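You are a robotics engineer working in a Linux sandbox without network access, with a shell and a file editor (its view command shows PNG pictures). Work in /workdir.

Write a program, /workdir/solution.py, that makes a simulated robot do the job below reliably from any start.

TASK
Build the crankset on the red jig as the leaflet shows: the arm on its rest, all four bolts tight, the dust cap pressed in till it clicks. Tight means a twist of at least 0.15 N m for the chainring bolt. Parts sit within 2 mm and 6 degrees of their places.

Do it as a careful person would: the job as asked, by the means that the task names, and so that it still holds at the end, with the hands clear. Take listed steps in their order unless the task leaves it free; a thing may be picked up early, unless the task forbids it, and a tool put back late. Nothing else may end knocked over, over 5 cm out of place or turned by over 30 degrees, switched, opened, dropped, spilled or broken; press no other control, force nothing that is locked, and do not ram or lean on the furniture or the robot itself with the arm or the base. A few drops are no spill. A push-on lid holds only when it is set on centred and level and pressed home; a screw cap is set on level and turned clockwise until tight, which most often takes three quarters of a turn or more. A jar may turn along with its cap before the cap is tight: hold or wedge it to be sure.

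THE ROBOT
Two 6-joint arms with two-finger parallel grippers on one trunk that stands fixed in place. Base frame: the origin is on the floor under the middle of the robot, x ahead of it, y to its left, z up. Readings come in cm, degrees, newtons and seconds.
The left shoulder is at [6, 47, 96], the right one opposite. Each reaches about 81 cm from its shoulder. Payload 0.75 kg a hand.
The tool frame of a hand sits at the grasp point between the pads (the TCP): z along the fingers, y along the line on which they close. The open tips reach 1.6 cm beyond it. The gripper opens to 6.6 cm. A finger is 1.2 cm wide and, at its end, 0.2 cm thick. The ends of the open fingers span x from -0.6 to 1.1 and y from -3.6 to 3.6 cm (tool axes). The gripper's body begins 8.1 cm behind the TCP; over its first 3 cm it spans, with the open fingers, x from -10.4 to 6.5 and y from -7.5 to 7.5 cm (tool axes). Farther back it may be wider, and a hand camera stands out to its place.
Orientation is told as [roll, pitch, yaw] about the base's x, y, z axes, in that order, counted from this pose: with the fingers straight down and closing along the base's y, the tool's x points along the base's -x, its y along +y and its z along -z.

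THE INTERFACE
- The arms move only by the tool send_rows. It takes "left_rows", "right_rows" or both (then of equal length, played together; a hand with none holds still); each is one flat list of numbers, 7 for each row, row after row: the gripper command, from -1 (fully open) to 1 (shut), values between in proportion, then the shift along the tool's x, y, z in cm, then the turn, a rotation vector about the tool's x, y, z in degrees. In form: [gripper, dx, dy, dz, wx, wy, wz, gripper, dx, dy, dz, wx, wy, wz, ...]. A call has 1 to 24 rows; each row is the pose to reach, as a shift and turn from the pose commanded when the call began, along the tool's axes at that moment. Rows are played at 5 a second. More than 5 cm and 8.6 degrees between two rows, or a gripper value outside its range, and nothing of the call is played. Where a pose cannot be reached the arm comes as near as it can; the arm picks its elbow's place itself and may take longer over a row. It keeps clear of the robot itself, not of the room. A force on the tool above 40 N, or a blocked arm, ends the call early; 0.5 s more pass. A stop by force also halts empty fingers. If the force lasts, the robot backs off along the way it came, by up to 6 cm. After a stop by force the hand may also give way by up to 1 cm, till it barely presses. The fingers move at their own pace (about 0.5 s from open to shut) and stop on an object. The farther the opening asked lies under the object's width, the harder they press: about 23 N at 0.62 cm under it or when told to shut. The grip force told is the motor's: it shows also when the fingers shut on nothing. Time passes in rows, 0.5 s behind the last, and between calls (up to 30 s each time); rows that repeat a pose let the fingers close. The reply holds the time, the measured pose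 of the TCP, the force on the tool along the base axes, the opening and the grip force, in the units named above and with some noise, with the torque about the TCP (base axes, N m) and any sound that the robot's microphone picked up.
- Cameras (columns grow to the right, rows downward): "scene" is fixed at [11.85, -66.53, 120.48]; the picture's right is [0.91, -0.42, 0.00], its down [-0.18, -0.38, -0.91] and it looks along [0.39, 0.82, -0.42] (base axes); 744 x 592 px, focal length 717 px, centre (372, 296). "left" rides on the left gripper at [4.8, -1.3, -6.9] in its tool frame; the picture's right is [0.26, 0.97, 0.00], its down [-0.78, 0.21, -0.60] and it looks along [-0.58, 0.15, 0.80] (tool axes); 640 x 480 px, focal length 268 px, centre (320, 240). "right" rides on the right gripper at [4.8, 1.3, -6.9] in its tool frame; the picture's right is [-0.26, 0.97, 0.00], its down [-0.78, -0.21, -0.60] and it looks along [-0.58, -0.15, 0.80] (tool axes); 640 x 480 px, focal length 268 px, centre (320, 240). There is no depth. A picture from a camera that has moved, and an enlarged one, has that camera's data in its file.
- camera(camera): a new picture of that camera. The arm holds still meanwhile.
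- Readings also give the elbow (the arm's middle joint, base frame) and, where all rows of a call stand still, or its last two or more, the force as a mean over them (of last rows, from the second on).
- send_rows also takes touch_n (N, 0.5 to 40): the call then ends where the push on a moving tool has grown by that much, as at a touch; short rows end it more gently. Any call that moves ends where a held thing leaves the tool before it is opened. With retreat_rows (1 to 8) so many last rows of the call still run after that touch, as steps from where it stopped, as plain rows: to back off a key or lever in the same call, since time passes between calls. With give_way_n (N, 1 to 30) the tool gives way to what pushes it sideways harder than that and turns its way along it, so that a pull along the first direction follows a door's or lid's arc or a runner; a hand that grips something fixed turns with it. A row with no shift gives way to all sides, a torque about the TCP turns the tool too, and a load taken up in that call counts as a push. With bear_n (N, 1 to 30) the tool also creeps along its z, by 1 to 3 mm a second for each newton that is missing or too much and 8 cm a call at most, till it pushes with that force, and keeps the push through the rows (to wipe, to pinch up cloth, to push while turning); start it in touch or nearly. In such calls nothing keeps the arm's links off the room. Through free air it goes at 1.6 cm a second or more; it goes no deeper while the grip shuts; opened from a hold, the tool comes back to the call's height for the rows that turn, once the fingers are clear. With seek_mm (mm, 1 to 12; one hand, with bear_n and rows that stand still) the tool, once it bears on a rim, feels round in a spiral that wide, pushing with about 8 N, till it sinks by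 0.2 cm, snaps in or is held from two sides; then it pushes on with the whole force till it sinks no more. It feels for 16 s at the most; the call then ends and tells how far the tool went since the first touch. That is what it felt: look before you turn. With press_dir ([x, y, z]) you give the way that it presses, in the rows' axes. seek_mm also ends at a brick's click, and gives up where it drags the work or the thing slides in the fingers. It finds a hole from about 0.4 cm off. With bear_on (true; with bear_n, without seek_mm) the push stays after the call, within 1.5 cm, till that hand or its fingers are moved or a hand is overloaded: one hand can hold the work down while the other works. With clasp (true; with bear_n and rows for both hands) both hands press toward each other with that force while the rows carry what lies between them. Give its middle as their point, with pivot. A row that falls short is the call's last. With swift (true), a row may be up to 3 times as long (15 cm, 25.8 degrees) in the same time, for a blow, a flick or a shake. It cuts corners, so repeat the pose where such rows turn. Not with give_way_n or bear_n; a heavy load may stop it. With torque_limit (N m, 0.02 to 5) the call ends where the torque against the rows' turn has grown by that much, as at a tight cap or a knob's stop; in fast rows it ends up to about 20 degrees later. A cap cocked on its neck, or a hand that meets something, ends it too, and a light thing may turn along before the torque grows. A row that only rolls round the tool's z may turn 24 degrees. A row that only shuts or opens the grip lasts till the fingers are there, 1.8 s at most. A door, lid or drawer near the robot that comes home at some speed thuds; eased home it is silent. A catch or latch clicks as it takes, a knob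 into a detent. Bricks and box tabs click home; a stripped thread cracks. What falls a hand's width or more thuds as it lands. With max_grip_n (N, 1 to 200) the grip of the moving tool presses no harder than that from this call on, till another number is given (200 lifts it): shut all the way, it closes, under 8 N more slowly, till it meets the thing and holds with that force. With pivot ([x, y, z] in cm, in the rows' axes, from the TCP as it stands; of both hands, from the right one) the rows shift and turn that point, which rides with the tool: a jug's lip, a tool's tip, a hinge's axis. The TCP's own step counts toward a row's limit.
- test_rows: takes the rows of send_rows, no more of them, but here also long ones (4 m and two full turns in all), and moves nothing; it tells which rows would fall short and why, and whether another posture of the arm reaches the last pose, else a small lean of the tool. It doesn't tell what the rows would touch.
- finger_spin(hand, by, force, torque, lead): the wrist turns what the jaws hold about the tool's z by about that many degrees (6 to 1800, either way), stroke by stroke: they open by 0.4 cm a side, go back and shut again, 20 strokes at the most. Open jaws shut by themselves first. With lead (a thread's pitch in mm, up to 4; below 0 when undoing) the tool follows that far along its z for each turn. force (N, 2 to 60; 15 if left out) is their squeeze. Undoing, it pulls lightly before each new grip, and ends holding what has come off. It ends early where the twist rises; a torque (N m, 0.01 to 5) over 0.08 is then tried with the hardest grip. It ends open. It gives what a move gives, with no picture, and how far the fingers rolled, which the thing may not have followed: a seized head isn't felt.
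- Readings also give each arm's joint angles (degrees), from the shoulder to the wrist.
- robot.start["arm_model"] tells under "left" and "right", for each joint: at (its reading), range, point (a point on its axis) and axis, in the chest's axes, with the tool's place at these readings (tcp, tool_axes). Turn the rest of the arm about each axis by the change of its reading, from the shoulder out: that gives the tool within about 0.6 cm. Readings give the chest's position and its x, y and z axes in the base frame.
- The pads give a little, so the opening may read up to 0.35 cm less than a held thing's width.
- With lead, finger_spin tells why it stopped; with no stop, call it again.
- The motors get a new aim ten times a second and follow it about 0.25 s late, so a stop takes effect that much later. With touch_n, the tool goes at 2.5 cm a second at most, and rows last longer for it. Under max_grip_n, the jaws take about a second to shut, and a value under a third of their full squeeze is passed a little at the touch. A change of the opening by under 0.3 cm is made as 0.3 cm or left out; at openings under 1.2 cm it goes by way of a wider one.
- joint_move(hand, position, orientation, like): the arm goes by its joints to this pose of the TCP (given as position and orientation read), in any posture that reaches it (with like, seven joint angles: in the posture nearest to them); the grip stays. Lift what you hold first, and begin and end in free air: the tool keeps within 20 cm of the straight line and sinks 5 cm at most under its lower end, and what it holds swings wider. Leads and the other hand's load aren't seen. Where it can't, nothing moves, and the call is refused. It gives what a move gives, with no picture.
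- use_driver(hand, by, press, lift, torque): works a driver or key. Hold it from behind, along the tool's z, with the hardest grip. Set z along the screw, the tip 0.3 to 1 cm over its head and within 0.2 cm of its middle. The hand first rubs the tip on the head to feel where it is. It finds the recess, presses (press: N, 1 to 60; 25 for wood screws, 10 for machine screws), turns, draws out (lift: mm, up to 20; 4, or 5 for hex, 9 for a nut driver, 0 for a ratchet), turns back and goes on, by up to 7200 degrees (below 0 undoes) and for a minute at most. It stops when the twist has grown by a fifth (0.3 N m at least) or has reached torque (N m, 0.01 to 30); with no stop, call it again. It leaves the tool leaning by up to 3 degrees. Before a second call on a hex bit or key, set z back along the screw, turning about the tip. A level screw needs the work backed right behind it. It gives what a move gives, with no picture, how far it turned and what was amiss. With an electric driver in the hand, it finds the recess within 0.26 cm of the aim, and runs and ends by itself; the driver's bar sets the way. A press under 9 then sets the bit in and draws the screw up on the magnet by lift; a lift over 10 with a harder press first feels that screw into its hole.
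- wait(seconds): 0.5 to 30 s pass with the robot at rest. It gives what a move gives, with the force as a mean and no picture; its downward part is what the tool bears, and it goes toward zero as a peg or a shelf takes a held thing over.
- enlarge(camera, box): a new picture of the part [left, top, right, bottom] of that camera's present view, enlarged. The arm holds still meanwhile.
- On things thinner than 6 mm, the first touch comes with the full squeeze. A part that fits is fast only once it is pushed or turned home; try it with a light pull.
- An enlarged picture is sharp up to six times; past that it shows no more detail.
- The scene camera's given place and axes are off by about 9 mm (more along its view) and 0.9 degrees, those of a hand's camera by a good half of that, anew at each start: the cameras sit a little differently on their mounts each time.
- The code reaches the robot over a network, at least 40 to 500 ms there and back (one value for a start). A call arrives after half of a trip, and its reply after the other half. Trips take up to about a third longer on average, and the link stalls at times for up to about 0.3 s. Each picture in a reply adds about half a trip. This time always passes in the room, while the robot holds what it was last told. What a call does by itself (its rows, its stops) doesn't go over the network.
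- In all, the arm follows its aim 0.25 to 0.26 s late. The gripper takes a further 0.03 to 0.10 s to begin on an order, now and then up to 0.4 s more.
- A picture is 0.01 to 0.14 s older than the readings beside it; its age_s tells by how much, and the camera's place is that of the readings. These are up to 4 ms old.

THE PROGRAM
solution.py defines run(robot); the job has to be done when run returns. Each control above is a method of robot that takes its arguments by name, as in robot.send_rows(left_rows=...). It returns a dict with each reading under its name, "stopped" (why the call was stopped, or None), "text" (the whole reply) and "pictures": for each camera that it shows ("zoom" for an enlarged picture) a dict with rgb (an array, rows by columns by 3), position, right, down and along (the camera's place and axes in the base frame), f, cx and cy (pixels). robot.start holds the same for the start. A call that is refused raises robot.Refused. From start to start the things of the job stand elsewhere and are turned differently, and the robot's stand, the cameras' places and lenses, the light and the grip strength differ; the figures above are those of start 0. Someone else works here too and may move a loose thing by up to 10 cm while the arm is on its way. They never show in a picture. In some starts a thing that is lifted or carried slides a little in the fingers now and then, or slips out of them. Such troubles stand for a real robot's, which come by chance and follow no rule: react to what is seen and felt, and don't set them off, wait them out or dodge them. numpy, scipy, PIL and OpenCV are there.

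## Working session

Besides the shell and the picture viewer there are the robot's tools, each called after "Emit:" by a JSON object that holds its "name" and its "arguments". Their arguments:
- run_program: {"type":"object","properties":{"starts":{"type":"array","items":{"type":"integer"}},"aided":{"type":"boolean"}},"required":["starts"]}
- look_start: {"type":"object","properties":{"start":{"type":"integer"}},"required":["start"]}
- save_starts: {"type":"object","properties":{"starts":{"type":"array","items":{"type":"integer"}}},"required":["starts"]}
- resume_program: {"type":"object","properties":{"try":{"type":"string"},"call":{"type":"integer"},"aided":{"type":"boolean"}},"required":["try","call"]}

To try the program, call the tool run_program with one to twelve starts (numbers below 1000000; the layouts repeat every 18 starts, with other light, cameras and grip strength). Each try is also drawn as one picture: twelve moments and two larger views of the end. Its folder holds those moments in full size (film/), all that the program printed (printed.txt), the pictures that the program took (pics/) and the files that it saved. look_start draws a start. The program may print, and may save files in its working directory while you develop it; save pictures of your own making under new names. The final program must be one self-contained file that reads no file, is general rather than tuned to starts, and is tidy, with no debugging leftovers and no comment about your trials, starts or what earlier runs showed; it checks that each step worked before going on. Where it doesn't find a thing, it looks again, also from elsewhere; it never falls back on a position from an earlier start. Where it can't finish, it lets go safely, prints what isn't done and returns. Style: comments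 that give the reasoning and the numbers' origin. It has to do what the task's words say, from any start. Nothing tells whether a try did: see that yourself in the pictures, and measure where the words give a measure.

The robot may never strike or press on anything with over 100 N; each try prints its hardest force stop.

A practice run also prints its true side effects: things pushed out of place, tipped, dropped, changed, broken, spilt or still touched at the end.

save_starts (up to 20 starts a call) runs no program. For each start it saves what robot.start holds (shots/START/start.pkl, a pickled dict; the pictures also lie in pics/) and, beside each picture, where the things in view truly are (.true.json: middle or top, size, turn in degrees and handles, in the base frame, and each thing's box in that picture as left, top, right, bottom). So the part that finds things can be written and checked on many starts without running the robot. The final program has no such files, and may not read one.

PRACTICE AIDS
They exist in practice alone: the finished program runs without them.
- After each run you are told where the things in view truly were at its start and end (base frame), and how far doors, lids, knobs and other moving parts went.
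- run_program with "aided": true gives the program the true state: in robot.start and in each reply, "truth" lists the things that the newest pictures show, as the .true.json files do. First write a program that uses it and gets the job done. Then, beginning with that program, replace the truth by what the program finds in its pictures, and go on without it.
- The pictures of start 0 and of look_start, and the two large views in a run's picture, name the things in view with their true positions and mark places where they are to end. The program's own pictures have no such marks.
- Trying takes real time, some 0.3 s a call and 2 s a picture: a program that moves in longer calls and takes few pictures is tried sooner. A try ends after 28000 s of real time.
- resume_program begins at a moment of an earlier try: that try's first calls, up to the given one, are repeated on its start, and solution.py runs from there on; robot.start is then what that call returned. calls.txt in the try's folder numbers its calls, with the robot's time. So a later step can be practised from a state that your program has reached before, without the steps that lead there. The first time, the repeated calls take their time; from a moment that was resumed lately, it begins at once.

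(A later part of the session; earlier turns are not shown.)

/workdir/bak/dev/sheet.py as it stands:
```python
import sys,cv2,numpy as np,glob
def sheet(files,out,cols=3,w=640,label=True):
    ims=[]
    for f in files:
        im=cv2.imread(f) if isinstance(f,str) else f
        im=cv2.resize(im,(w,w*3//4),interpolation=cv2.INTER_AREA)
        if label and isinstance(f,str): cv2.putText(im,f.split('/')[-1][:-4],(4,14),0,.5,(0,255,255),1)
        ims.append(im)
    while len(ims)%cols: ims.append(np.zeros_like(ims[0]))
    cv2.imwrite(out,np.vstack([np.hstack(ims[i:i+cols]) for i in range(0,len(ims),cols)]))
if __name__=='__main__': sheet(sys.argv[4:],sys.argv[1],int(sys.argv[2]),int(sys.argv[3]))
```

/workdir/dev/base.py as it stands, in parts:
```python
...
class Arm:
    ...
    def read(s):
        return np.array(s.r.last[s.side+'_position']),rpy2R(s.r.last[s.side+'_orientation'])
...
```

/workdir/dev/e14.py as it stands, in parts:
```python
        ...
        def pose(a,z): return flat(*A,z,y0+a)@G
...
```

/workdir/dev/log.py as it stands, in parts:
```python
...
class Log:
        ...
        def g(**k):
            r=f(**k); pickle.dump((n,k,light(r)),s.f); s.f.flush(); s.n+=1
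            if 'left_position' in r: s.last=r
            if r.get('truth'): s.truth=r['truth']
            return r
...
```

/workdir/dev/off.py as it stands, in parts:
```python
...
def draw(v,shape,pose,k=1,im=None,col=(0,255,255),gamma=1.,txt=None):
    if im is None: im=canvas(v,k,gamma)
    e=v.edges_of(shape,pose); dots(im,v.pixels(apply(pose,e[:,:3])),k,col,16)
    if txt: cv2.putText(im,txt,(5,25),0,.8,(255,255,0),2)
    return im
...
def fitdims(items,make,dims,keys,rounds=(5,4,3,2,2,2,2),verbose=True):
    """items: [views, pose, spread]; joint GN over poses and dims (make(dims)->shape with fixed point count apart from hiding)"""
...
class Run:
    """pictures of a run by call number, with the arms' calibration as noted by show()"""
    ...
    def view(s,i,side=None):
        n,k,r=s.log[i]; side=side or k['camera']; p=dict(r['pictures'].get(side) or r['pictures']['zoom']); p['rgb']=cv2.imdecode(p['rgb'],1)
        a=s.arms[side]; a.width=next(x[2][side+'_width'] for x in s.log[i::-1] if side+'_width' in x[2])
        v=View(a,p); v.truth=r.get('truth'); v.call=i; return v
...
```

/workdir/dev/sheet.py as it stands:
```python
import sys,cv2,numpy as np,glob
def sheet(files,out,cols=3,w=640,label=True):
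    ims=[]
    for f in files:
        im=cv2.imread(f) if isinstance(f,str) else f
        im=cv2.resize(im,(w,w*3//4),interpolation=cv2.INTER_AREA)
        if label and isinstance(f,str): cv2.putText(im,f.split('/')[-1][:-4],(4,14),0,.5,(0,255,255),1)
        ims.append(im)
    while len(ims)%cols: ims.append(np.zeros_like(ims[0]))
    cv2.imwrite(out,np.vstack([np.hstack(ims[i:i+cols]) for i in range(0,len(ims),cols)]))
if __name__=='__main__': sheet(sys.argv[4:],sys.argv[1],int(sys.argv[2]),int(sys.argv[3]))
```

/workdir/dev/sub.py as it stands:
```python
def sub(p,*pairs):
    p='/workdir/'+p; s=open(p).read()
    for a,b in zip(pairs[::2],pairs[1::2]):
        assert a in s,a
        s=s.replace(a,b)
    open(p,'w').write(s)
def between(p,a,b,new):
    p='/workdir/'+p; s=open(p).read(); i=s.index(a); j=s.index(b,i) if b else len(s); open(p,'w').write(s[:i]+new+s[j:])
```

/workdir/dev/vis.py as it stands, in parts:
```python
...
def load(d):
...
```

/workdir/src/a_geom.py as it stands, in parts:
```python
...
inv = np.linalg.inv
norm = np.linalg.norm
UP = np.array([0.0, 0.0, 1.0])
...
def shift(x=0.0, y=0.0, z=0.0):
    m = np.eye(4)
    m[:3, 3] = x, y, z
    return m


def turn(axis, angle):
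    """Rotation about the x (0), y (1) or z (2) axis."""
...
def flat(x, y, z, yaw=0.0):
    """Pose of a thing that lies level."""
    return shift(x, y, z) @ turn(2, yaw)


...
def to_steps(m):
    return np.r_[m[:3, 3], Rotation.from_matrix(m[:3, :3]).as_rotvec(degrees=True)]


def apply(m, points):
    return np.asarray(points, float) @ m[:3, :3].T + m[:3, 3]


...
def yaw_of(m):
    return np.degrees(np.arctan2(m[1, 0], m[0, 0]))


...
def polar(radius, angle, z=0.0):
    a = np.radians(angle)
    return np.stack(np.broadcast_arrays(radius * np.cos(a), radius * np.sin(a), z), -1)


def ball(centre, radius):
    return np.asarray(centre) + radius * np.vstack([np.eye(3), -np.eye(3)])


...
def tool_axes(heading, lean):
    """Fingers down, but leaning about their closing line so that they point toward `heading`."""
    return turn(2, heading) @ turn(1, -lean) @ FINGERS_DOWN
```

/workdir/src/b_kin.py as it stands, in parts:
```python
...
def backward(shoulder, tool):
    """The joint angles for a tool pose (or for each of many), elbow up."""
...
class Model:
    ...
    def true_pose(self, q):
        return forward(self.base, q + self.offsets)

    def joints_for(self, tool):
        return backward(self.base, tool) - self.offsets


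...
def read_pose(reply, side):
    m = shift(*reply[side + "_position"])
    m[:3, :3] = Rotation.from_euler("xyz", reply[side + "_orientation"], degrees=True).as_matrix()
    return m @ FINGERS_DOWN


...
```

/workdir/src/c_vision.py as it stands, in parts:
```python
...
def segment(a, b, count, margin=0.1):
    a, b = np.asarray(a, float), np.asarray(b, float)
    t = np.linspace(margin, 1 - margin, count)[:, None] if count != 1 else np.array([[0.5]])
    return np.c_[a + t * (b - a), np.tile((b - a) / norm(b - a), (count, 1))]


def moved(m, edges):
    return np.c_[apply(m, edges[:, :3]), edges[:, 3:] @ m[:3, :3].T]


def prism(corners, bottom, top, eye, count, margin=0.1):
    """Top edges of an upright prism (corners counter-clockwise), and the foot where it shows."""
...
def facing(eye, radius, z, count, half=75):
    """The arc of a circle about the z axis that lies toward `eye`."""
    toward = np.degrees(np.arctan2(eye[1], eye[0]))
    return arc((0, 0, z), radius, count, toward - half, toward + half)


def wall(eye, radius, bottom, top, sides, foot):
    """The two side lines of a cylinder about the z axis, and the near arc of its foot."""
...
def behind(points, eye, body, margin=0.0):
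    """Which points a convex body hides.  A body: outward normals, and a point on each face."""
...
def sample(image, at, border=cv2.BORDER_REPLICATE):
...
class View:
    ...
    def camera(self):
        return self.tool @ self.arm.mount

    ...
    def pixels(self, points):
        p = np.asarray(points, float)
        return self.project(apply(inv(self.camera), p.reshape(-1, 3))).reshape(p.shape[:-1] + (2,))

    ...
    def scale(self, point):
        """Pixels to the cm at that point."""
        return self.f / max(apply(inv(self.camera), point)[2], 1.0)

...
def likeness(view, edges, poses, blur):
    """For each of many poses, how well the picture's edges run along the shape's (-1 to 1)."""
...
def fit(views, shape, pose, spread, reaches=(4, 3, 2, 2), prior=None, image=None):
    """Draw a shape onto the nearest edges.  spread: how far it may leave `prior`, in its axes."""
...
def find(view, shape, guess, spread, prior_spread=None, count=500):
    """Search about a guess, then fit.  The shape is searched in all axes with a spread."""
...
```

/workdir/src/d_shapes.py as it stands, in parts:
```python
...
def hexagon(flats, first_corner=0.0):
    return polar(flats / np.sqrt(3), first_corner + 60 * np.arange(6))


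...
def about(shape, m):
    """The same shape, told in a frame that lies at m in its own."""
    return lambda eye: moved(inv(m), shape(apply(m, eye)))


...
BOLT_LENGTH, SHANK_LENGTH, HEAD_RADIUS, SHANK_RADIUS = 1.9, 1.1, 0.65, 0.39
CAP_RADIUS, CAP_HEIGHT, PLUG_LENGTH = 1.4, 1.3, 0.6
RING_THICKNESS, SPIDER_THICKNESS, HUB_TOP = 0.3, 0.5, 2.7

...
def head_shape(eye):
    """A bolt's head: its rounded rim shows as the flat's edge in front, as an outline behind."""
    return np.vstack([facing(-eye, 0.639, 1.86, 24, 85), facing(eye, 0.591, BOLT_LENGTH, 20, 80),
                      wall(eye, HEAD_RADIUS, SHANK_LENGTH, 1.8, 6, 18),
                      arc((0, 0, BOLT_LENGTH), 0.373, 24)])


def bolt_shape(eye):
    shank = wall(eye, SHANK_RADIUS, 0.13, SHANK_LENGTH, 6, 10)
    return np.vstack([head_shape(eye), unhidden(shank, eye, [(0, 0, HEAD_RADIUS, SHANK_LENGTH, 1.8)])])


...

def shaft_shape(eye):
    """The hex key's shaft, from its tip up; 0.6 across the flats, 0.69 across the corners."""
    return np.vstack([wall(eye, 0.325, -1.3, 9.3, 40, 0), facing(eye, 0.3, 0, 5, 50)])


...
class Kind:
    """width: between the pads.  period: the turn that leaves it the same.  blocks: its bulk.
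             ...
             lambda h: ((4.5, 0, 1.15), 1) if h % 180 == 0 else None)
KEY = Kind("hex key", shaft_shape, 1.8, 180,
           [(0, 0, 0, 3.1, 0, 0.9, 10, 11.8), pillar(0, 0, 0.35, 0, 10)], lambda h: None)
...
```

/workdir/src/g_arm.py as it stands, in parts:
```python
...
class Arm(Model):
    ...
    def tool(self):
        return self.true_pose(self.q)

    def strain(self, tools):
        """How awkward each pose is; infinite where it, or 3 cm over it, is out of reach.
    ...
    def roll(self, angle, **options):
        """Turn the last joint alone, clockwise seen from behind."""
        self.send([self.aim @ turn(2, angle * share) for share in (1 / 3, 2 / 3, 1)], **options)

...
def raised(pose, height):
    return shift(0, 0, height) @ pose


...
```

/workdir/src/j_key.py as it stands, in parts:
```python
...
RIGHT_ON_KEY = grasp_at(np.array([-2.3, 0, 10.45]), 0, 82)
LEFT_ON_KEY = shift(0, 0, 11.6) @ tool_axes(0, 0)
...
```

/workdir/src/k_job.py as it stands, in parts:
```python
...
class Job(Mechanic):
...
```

View /tmp/a.png

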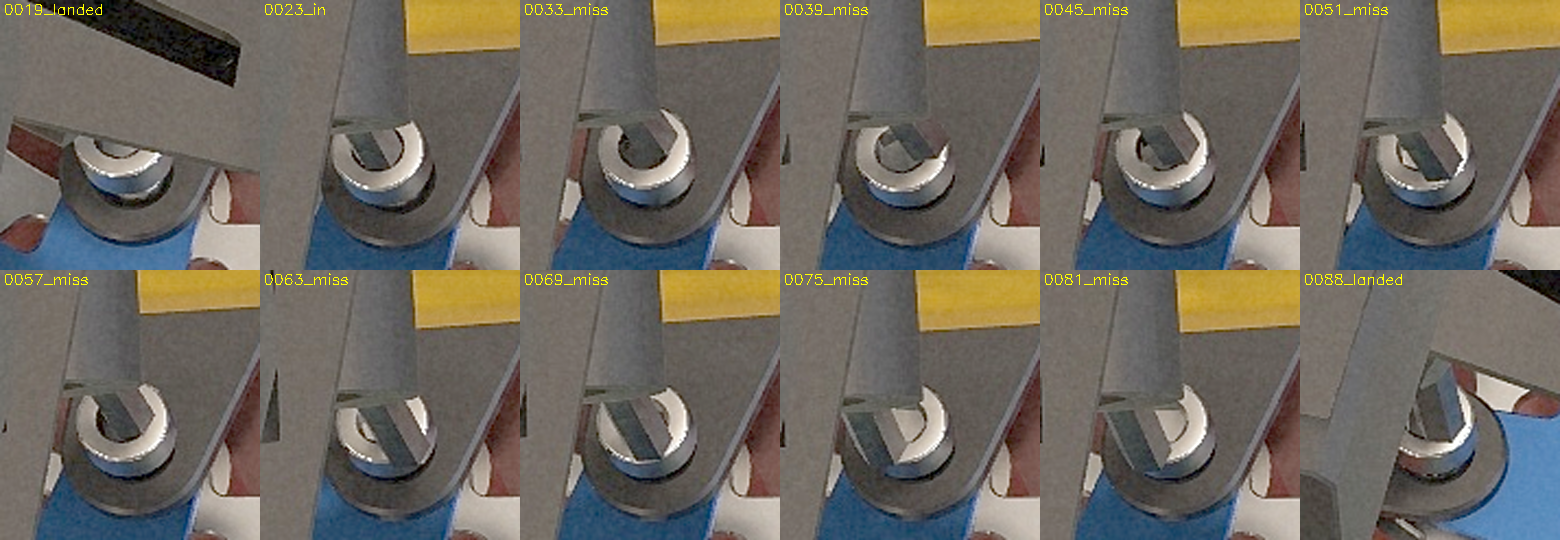

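```bash
cd /workdir
ls bak/src_021; sed -n '/def longest_stroke/,/def press_cap/p' bak/src_021/*job.py; grep -n -A28 "tightening bolt 1" runs/021_start13/dbg.txt | cut -c1-150
```

```text
a_geom.py
b_kin.py
c_vision.py
d_shapes.py
e_calib.py
f_room.py
g_arm.py
h_survey.py
i_handle.py
j_job.py
z_run.py
    def longest_stroke(self, part, poses):
        """The lean, and the headings from which and to which the fingers can turn a bolt."""
        cost, best = self.grasp_costs(self.left, part, poses, gap=1.0).max(0), (np.inf,)
        for span in range(30, 190, HEADING_STEP):
            worst = np.max([np.roll(cost, -k, 0) for k in range(span // HEADING_STEP + 1)], 0)
            i, j = np.unravel_index(np.argmin(worst), worst.shape)
            best = min(best, (worst[i, j] + 500 / span, LEANS[j], HEADINGS[i] + span, HEADINGS[i]))
        if not np.isfinite(best[0]):
            raise Unreachable("the fingers have no room to turn a bolt")
        return best[1:]

    def tighten(self, i):
        """Run a bolt down with the fingers till they slip on it, then prove the twist."""
        arm, part, seat = self.left, self.of_kind(BOLT)[i], self.hole(i, BOLT_SEAT)
        part.pose = raised(seat, part.pose[2, 3] - seat[2, 3])
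        lean, first, last = self.longest_stroke(part, np.array([part.pose, seat]))
        span, opening = first - last, BOLT.width + 1.0
        dbg("  strokes", lean, span)  # DEV

        def hand(heading, height):
            # The fingers' ends go to the head's very foot, since they creep up as they turn.
            return raised(seat, height) @ grasp_at((SHANK_LENGTH - 0.05) * UP, heading, lean)

        def head():
            """The bolt's pose, seen from above."""
            arm.travel(self.room(), raised(hand(first - span / 2, part.pose[2, 3] - seat[2, 3]), 3.2),
                       opening=opening)
            view = arm.zoom(ball(apply(part.pose, 1.3 * UP), 1.7))
            found = max((find(view, head_shape, raised(seat, z), (0.08, 0.08, 0.15, 0.1, 0.1, 0.01))
                         for z in (0, 0.4, 0.8)), key=lambda f: f.share)
            show("head", view, (head_shape, found.pose))  # DEV
            dbg("  head", found.share, to_steps(inv(seat) @ found.pose))  # DEV
            return found.pose

        def strokes(heights, **options):
            rows, forth = [], np.linspace(first, last, span // 24 + 2)
            for height in heights:
                rows += ([(h, height, 0.0) for h in (first, *forth[1:], last)]
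                         + [(h, height, opening) for h in (last, *forth[-2::-1], first)])
            aims, _ = arm.commands([hand(h, height) for h, height, _ in rows])
            arm.send(aims, [row[2] for row in rows], swift=True, **options)

        found = head()
        height = np.clip(found[2, 3] - seat[2, 3], 0, part.pose[2, 3] - seat[2, 3])
        seat = flat(*found[:2, 3], seat[2, 3], yaw_of(seat))
        arm.go(raised(hand(first, height), 2.5), hand(first, height), pace=2.5)
        # The bolt follows nearly all of a stroke; two more turns are to spare.
        step = THREAD_PITCH * span / 360
        strokes(np.arange(height, -2 * THREAD_PITCH, -step).clip(0))
        part.pose, proved = seat, False
        try:
            strokes([0] * (2 + 120 // span), torque_limit=TIGHT)
        except Mishap as stop:
            dbg("  stop", stop, arm.reply["left_ft_torque"], arm.reply["left_grip_force"])  # DEV
            proved = "torque" in str(stop)
        arm.grip(opening)
        arm.go(raised(arm.tool, 3), free=False)
        arm.anchor()
        found = head()
        if found[2, 3] - seat[2, 3] > 0.25:
            part.pose = found
            raise Mishap("a bolt has not gone all the way down")
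        if not proved:
            self.doubts.append(f"bolt {i + 1} is down, but its twist could not be proved")

    def press_cap(self):
231:[337 543] == 15 tightening bolt 1
232-[337 543]   strokes 0 70
233-[339 544]   head 0.857 [ 0.04 -0.09  0.91 -0.02 -0.01 -0.  ]
234-[359 655]   stop the left arm stopped: stopped in row 4 (left hand): the torque grew by the amount asked; the commanded pose is now the measured o
235-[364 660]   head 0.898 [-0.03  0.06  0.13  0.01 -0.05 -0.  ]
236-[364 660] == 16 bolt 2
237-[364 660]   plan left 1.448 lean 20
238-[366 664]   sight bolt 0.755 [ 0.25  0.42 -0.01  0.02 -0.01 -0.  ]
239-[366 664]   plan left 1.597 lean 25
240-[368 667]   gripped [-0.06 -0.1   0.05  0.18] width 1.08 28.0
241-[371 672]   load 0.783 [-0.03  0.01  0.13  0.04 -2.42 -0.  ]
242-[371 672]   mark 0.414 [ 0.01  0.02  0.05 -0.03  0.05  0.47] tilt 2.181
243-[373 674]      tap [-0.74 -0.1   2.74] -0.288
244-[377 678]   sight bolt 0.827 [-0.02 -0.03  0.17  0.03 -0.02  0.  ]
245-[377 678] == 17 tightening bolt 2
246-[377 678]   strokes 0 180
247-[379 679]   head 0.969 [-0.03 -0.05  0.91 -0.02  0.02 -0.  ]
248-[401 778]   head 0.939 [ 0.03  0.05  0.16 -0.03 -0.01  0.  ]
249-[401 778] == 18 bolt 3
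250-[401 778]   plan left 1.912 lean 25
251-[403 782]   sight bolt 0.705 [ 0.3   0.49 -0.03  0.04 -0.01  0.  ]
252-[403 782]   plan left 2.13 lean 25
253-[405 786]      tap [ 1.17 -0.05  3.44] 0.085
254-[406 787]      tap [-0.36  1.2  -0.93] 0.112
255-[407 788]   gripped [ 0.09  0.09 -0.09  0.11] width 1.05 27.8
256-[410 793]   load 0.767 [-0.06  0.01  0.02 -1.49 -2.53  0.  ]
257-[410 793]   mark 0.487 [-0.03 -0.09 -0.09 -0.01  0.   -0.25] tilt 2.682
258-[412 795]      tap [-0.62  0.05  1.06] 0.155
259-[413 797]      tap [-0.49  0.39  0.86] -0.105
```

```bash
cd /workdir/runs; ls -d 023*; d=$(ls -d 023*|head -1); ls $d | grep jpg | tr '\n' ' '; rm -f /tmp/a.png; cd $d; python3 ../../dev/sheet.py /tmp/a.png 3 520 *keyhover.jpg *Lhover.jpg $(ls *Lheld.jpg|head -1) *Rsee0.jpg *Rsee90.jpg *keyup.jpg
```

```text
023_start1
023_start13
023_start5
023_start7
s0.jpg s1.jpg t0.jpg t1.jpg t2.jpg v0021_sight.jpg v0030_load.jpg v0030_mark.jpg v0036_sight.jpg v0043_load.jpg v0043_mark.jpg v0059_jig.jpg v0061_sight.jpg v0065_keyhover.jpg v0071_Lhover.jpg v0076_Lheld.jpg v0078_Rsee0.jpg v0081_Rsee90.jpg v0084_Rsee-90.jpg v0091_Lover.jpg v0101_Lheld.jpg v0109_Lheld.jpg v0119_Lheld.jpg v0122_Rsee.jpg v0127_keyheld.jpg v0130_keyup.jpg v0137_keyheld.jpg v0140_end.jpg v0143_push.jpg 
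```

View /tmp/a.png

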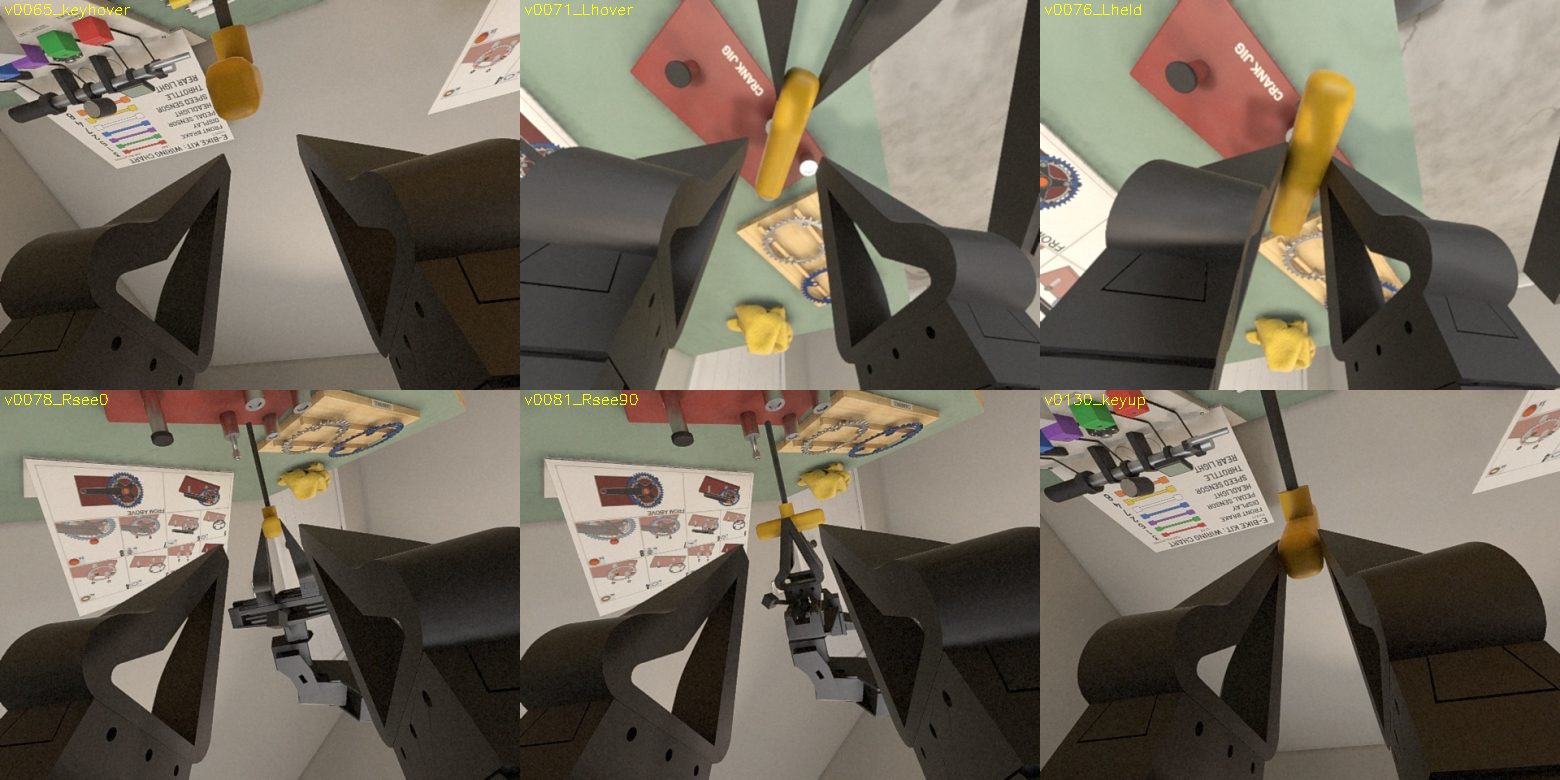

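```bash
cd /workdir; cat > /tmp/t.py <<'E'
exec(open('/workdir/dev/off.py').read())
class Fake:
    Refused=Exception; notes=[]; start=pickle.load(open('/workdir/shots/0/start.pkl','rb'))
H=Job(Fake()); L,R=H.arms; R.bend=-1
LK=shift(-.3,0,10.9)@tool_axes(180,28)@shift(-.32,0,-.9)
out=[]
for x in range(30,48,2):
  for y in range(-10,20,2):
    for a in range(50,120,5):
        P=flat(x,y,85,a); c=max(R.strain(P@RIGHT_ON_KEY),R.strain(P@RIGHT_ON_KEY@shift(z=-9)))+max(L.strain(P@LK),L.strain(P@LK@shift(z=-8))); out.append((round(float(c),2),x,y,a))
out.sort(); print(out[:12]); P=flat(*out[0][1:3],85,out[0][3]); print(R.joints_for(P@RIGHT_ON_KEY),L.joints_for(P@LK))
# shaft widths
R5=Run('025_start29')
for n in [n for n in R5.shows if n[1]=='shaft']:
    v=R5.view(n[2]); g=n[7][0]; side=np.cross(g[:3,3]-v.camera[:3,3],g[:3,2]); side/=norm(side); a=np.arange(-.6,.6,.01)
    P=g[:3,3]+a[:,None,None]*side+np.linspace(.5,2,20)[None,:,None]*g[:3,2]; p=sample(v.image.mean(2),v.pixels(P)).mean(1); d=np.abs(np.diff(p)); pk=[(round(a[i],2),round(float(d[i]),3)) for i in range(1,len(d)-1) if d[i]>=d[i-1] and d[i]>d[i+1] and d[i]>.003]
    e=apply(inv(g),v.camera[:3,3]); print(round(np.degrees(np.arctan2(e[1],e[0]))),pk)
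E
python3 /tmp/t.py
```

```text
[(0.55, 30, 0, 65), (0.58, 30, 2, 65), (0.59, 30, 0, 70), (0.59, 30, 2, 70), (0.6, 30, 4, 70), (0.61, 30, 4, 65), (0.61, 32, 2, 65), (0.62, 30, 6, 70), (0.63, 30, -2, 70), (0.63, 32, 4, 65), (0.64, 30, 6, 65), (0.64, 30, 8, 70)]
[ 61.3   12.42 133.23  -4.96 -47.74   2.82] [-54.18  25.38  76.26 -26.6   66.27  69.08]
170 [(np.float64(-0.55), 0.003), (np.float64(-0.33), 0.071), (np.float64(0.04), 0.007), (np.float64(0.3), 0.09)]
-98 [(np.float64(-0.47), 0.006), (np.float64(-0.45), 0.006), (np.float64(-0.33), 0.066), (np.float64(-0.13), 0.028), (np.float64(0.21), 0.02), (np.float64(0.34), 0.086), (np.float64(0.47), 0.023), (np.float64(0.55), 0.005)]
-9 [(np.float64(-0.54), 0.008), (np.float64(-0.35), 0.004), (np.float64(-0.29), 0.073), (np.float64(0.06), 0.007), (np.float64(0.27), 0.006), (np.float64(0.32), 0.099)]
80 [(np.float64(-0.46), 0.015), (np.float64(-0.31), 0.065), (np.float64(-0.1), 0.029), (np.float64(0.24), 0.032), (np.float64(0.35), 0.055)]
```

```bash
cd /workdir; cat > /tmp/t.py <<'E'
exec(open('/workdir/dev/off.py').read())
def recess(d,eye,hide=True):
    top,fl=d['top'],d['floor']; c=hexagon(d['af'])
    deep=np.vstack([prism(c,fl,fl,np.zeros(3),6,.15)]+[segment(p+fl*UP,p+top*UP,6,.15) for p in c])
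    through=deep[:,:3]+(eye-deep[:,:3])*((top-deep[:,2:3])/(eye[2]-deep[:,2:3]))
    ok=(through@polar(1,np.arange(30,360,60)).T).max(1)<d['af']/2-.01
    return np.vstack([prism(c,top,top,np.zeros(3),6,.15),deep[ok] if hide else deep])
D=dict(top=1.87,floor=1.5,af=.635); ims=[]; items=[]
for run,name in(('025_start29','head'),('024_start29','sight'),('024_start13','sight'),('021_start13','head')):
    R=Run(run); S=[n for n in R.shows if n[1]==name]; S=S[-6:] if name=='sight' else S[:6]
    for n in S:
        v=R.view(n[2]); p=fit([v],head_shape,n[7][0],(.1,.1,.1,2,2,.01)).pose; p=p@turn(2,-yaw_of(p)); ys=np.arange(0,60,3)
        sc=[likeness(v,recess(D,apply(inv(p@turn(2,y)),v.camera[:3,3])),(p@turn(2,y))[None],1)[0] for y in ys]; y=ys[np.argmax(sc)]
        sh=lambda e:np.vstack([recess(D,e),head_shape(e)])
        f=fit([v],sh,p@turn(2,y),(.05,.05,.05,1,1,5),(3,2,2)); print(run,n[2],y,round(yaw_of(f.pose),1),round(max(sc),2),round(np.median(sc),2),round(f.share,2))
        items.append([[v],f.pose,(.05,.05,.05,1,1,5)])
        im=draw(v,lambda e:recess(D,e),f.pose,2); u=(v.pixels(apply(f.pose,(0,0,1.9)))*2).astype(int); s=int(v.scale(f.pose[:3,3])*1.5); im=np.pad(im,((300,300),(300,300),(0,0))); u+=300; ims.append(cv2.resize(im[u[1]-s:u[1]+s,u[0]-s:u[0]+s],(190,190),interpolation=cv2.INTER_AREA))
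fitdims(items,lambda d,e,h:np.vstack([recess(d,e,h),head_shape(e)]),D,['top','floor','af'])
while len(ims)%8: ims.append(0*ims[0])
cv2.imwrite('/tmp/a.png',np.vstack([np.hstack(ims[i:i+8]) for i in range(0,len(ims),8)]))
E
rm -f /tmp/a.png; python3 /tmp/t.py
```

```text
025_start29 14 39 36.1 0.4 0.19 0.67
025_start29 84 36 34.7 0.45 0.24 0.6
025_start29 180 15 14.0 0.43 0.22 0.65
025_start29 253 54 55.7 0.44 0.2 0.59
024_start29 368 15 14.6 0.28 0.12 0.75
024_start29 370 0 0.5 0.19 0.08 0.67
024_start29 381 42 40.7 0.26 0.17 0.65
024_start29 384 57 58.3 0.24 0.11 0.65
024_start29 395 18 17.4 0.26 0.16 0.65
024_start29 407 30 30.9 0.28 0.19 0.75
024_start13 379 3 3.9 0.24 0.09 0.68
024_start13 391 27 27.3 0.23 0.14 0.74
024_start13 393 3 3.0 0.25 0.1 0.68
024_start13 408 42 41.4 0.28 0.14 0.69
024_start13 410 3 3.3 0.16 0.06 0.69
024_start13 421 57 57.1 0.26 0.12 0.7
021_start13 339 54 55.0 0.22 0.15 0.67
021_start13 364 30 28.2 0.23 0.13 0.7
021_start13 379 27 28.1 0.2 0.1 0.69
021_start13 401 30 31.5 0.23 0.13 0.72
021_start13 426 42 42.1 0.2 0.13 0.73
021_start13 452 12 11.2 0.31 0.12 0.75
{'top': '1.834(0.001)', 'floor': '1.477(0.003)', 'af': '0.603(0.001)'}
```

View /tmp/a.png

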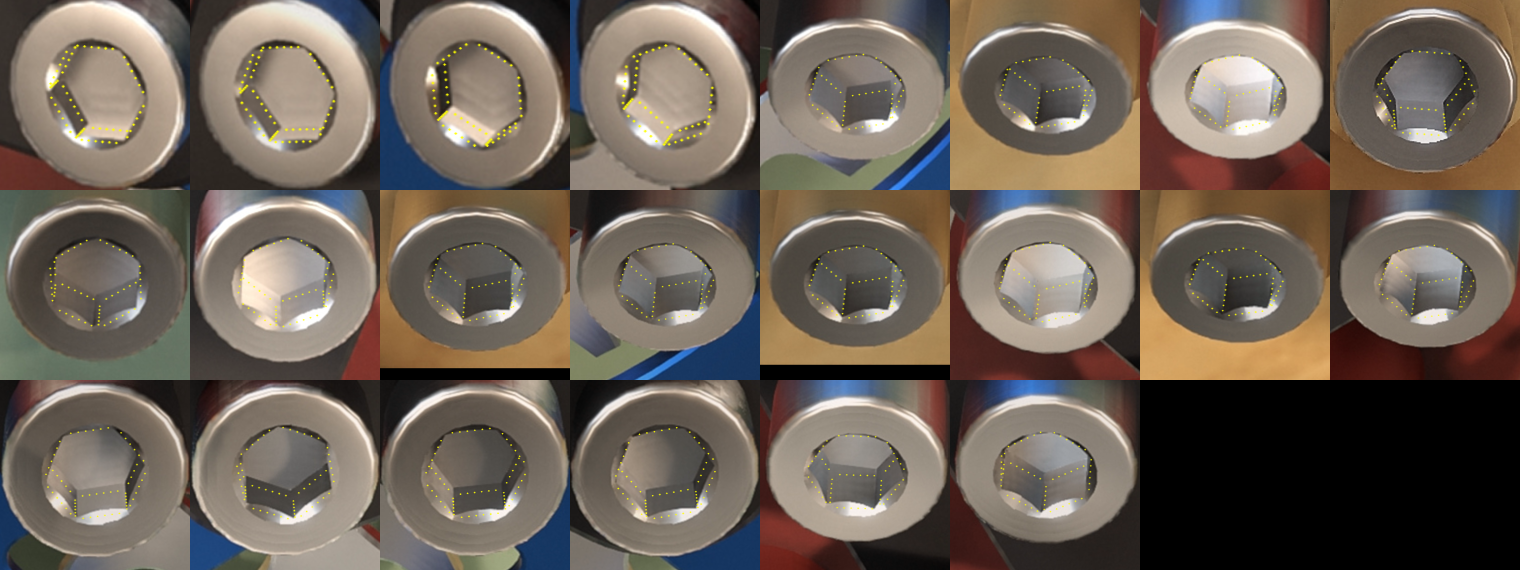

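```bash
cd /workdir; python3 - <<'E'
exec(open('dev/sub.py').read())
sub('src/d_shapes.py','''def bolt_shape(eye):''','''def recess_shape(eye):
    """A bolt's head with its hexagonal recess, a corner toward x."""
    corners, mouth, floor = hexagon(KEY_FLATS), BOLT_LENGTH - 0.065, BOLT_LENGTH - 0.42
    deep = np.vstack([prism(corners, floor, floor, np.zeros(3), 6, 0.15)]
                     + [segment(c + floor * UP, c + mouth * UP, 6, 0.15) for c in corners])
    through = deep[:, :3] + (eye - deep[:, :3]) * (mouth - deep[:, 2:3]) / (eye[2] - deep[:, 2:3])
    shows = (through @ polar(1, np.arange(30, 360, 60)).T).max(1) < KEY_FLATS / 2 - 0.01
    return np.vstack([prism(corners, mouth, mouth, np.zeros(3), 6, 0.15), deep[shows]])


def bolt_shape(eye):''','''def shaft_shape(eye):
    """The hex key's shaft, from its tip up; 0.6 across the flats, 0.69 across the corners."""
    return np.vstack([wall(eye, 0.325, -1.3, 9.3, 40, 0), facing(eye, 0.3, 0, 5, 50)])
''','''def key_shape(eye):
    """The hex key: origin at its tip, x along the handle and toward a corner of the shaft."""
    corners = hexagon(KEY_FLATS)
    shows = polar(1, np.arange(30, 360, 60)) @ eye > KEY_FLATS / 2
    shaft = [segment(corners[i], corners[(i + 1) % 6], 5, 0.2) for i in np.flatnonzero(shows)]
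    for corner in corners[shows != np.roll(shows, 1)]:
        shaft += [segment(corner, corner + 2 * UP, 14), segment(corner + 2 * UP, corner + 8.6 * UP, 14)]
    shaft = np.vstack(shaft + [wall(eye, 0.68, 8.7, 10, 4, 0)])
    bar = shift(z=HANDLE_HEIGHT) @ turn(1, 90)
    edges = [shaft[~behind(shaft[:, :3], eye, HANDLE_BODY)],
             moved(bar, wall(apply(inv(bar), eye), 0.93, -4.3, 4.3, 14, 0))]
    for end in (-1, 1):  # the outline of a box's end whose edges are rounded by 0.65
        ray = np.array([3.35 * end, 0, HANDLE_HEIGHT]) - eye
        across = np.cross(ray, (end, 0, 0))
        axes = np.array([v / norm(v) for v in (np.cross(across, ray), across)])
        normals = polar(1, np.linspace(-55, 55, 9))[:, :2] @ axes
        points = eye + ray + 0.65 * normals + np.clip(3 * normals, -1, 1) * (0, 0.25, 0.25)
        edges.append(np.c_[points, np.cross(normals, ray / norm(ray))])
    return np.vstack(edges)
''','''RING_THICKNESS, SPIDER''','''KEY_FLATS, HANDLE_HEIGHT = 0.6, 10.9
HANDLE_BODY = (np.vstack([np.eye(3), -np.eye(3)]), ball(HANDLE_HEIGHT * UP, np.array([4, 0.9, 0.9])))
RING_THICKNESS, SPIDER''','KEY = Kind("hex key", shaft_shape','KEY = Kind("hex key", key_shape','''"""A bolt's head with its hexagonal recess, a corner toward x."""''','''"""The hexagonal recess in a bolt's head, a corner toward x."""''')
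E
cat > /tmp/t.py <<'E'
exec(open('/workdir/dev/off.py').read())
ims=[]
for run in('023_start1','023_start13'):
  R=Run(run)
  for name in('Lhover','Lheld','keyup','Rsee90'):
    n=[n for n in R.shows if n[1]==name][0]; v=R.view(n[2])
    if name=='Rsee90': L=R.arms['left']; g=L.true_pose(backward(L.shoulder,read_pose(R.log[n[2]-1][2],'left')))@inv(LEFT_ON_KEY)
    else: g=v.tool@inv(RIGHT_ON_KEY) if name=='keyup' else raised(v.tool@inv(LEFT_ON_KEY),-4*(name=='Lhover'))
    m=shift(z=10.9); f=find(v,about(key_shape,m),g@m,(.5,.5,.5,2,2,2),count=900); print(run,name,round(f.share,2),f.seen,to_steps(inv(g@m)@f.pose))
    ims.append(draw(v,key_shape,f.pose@inv(m),2,gamma=.7)[:660,440:840])
cv2.imwrite('/tmp/a.png',cv2.resize(np.vstack([np.hstack(ims[:4]),np.hstack(ims[4:])]),None,fx=.8,fy=.8))
E
rm -f /tmp/a.png; python3 /tmp/t.py
```

```text
023_start1 Lhover 0.74 70 [ 0.1   0.11  0.48 -1.48  3.28 -0.64]
023_start1 Lheld 0.78 37 [-0.19 -0.    0.09 -0.56  1.6  -0.42]
023_start1 keyup 0.56 63 [-0.6   0.03 -0.11  0.51  0.51 -0.33]
023_start1 Rsee90 0.84 124 [-0.49 -0.03  0.11 -3.01 -0.18 -0.16]
023_start13 Lhover 0.91 46 [-0.1  -0.44  0.27 -0.41 -0.35  3.33]
023_start13 Lheld 0.7 53 [-0.23  0.02  0.03  0.19  0.6   2.84]
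023_start13 keyup 0.6 60 [-0.41  0.03 -0.65 -0.34  4.35 -1.05]
023_start13 Rsee90 0.81 122 [ 0.38  0.08 -0.23 -2.21  0.56 -0.04]
```

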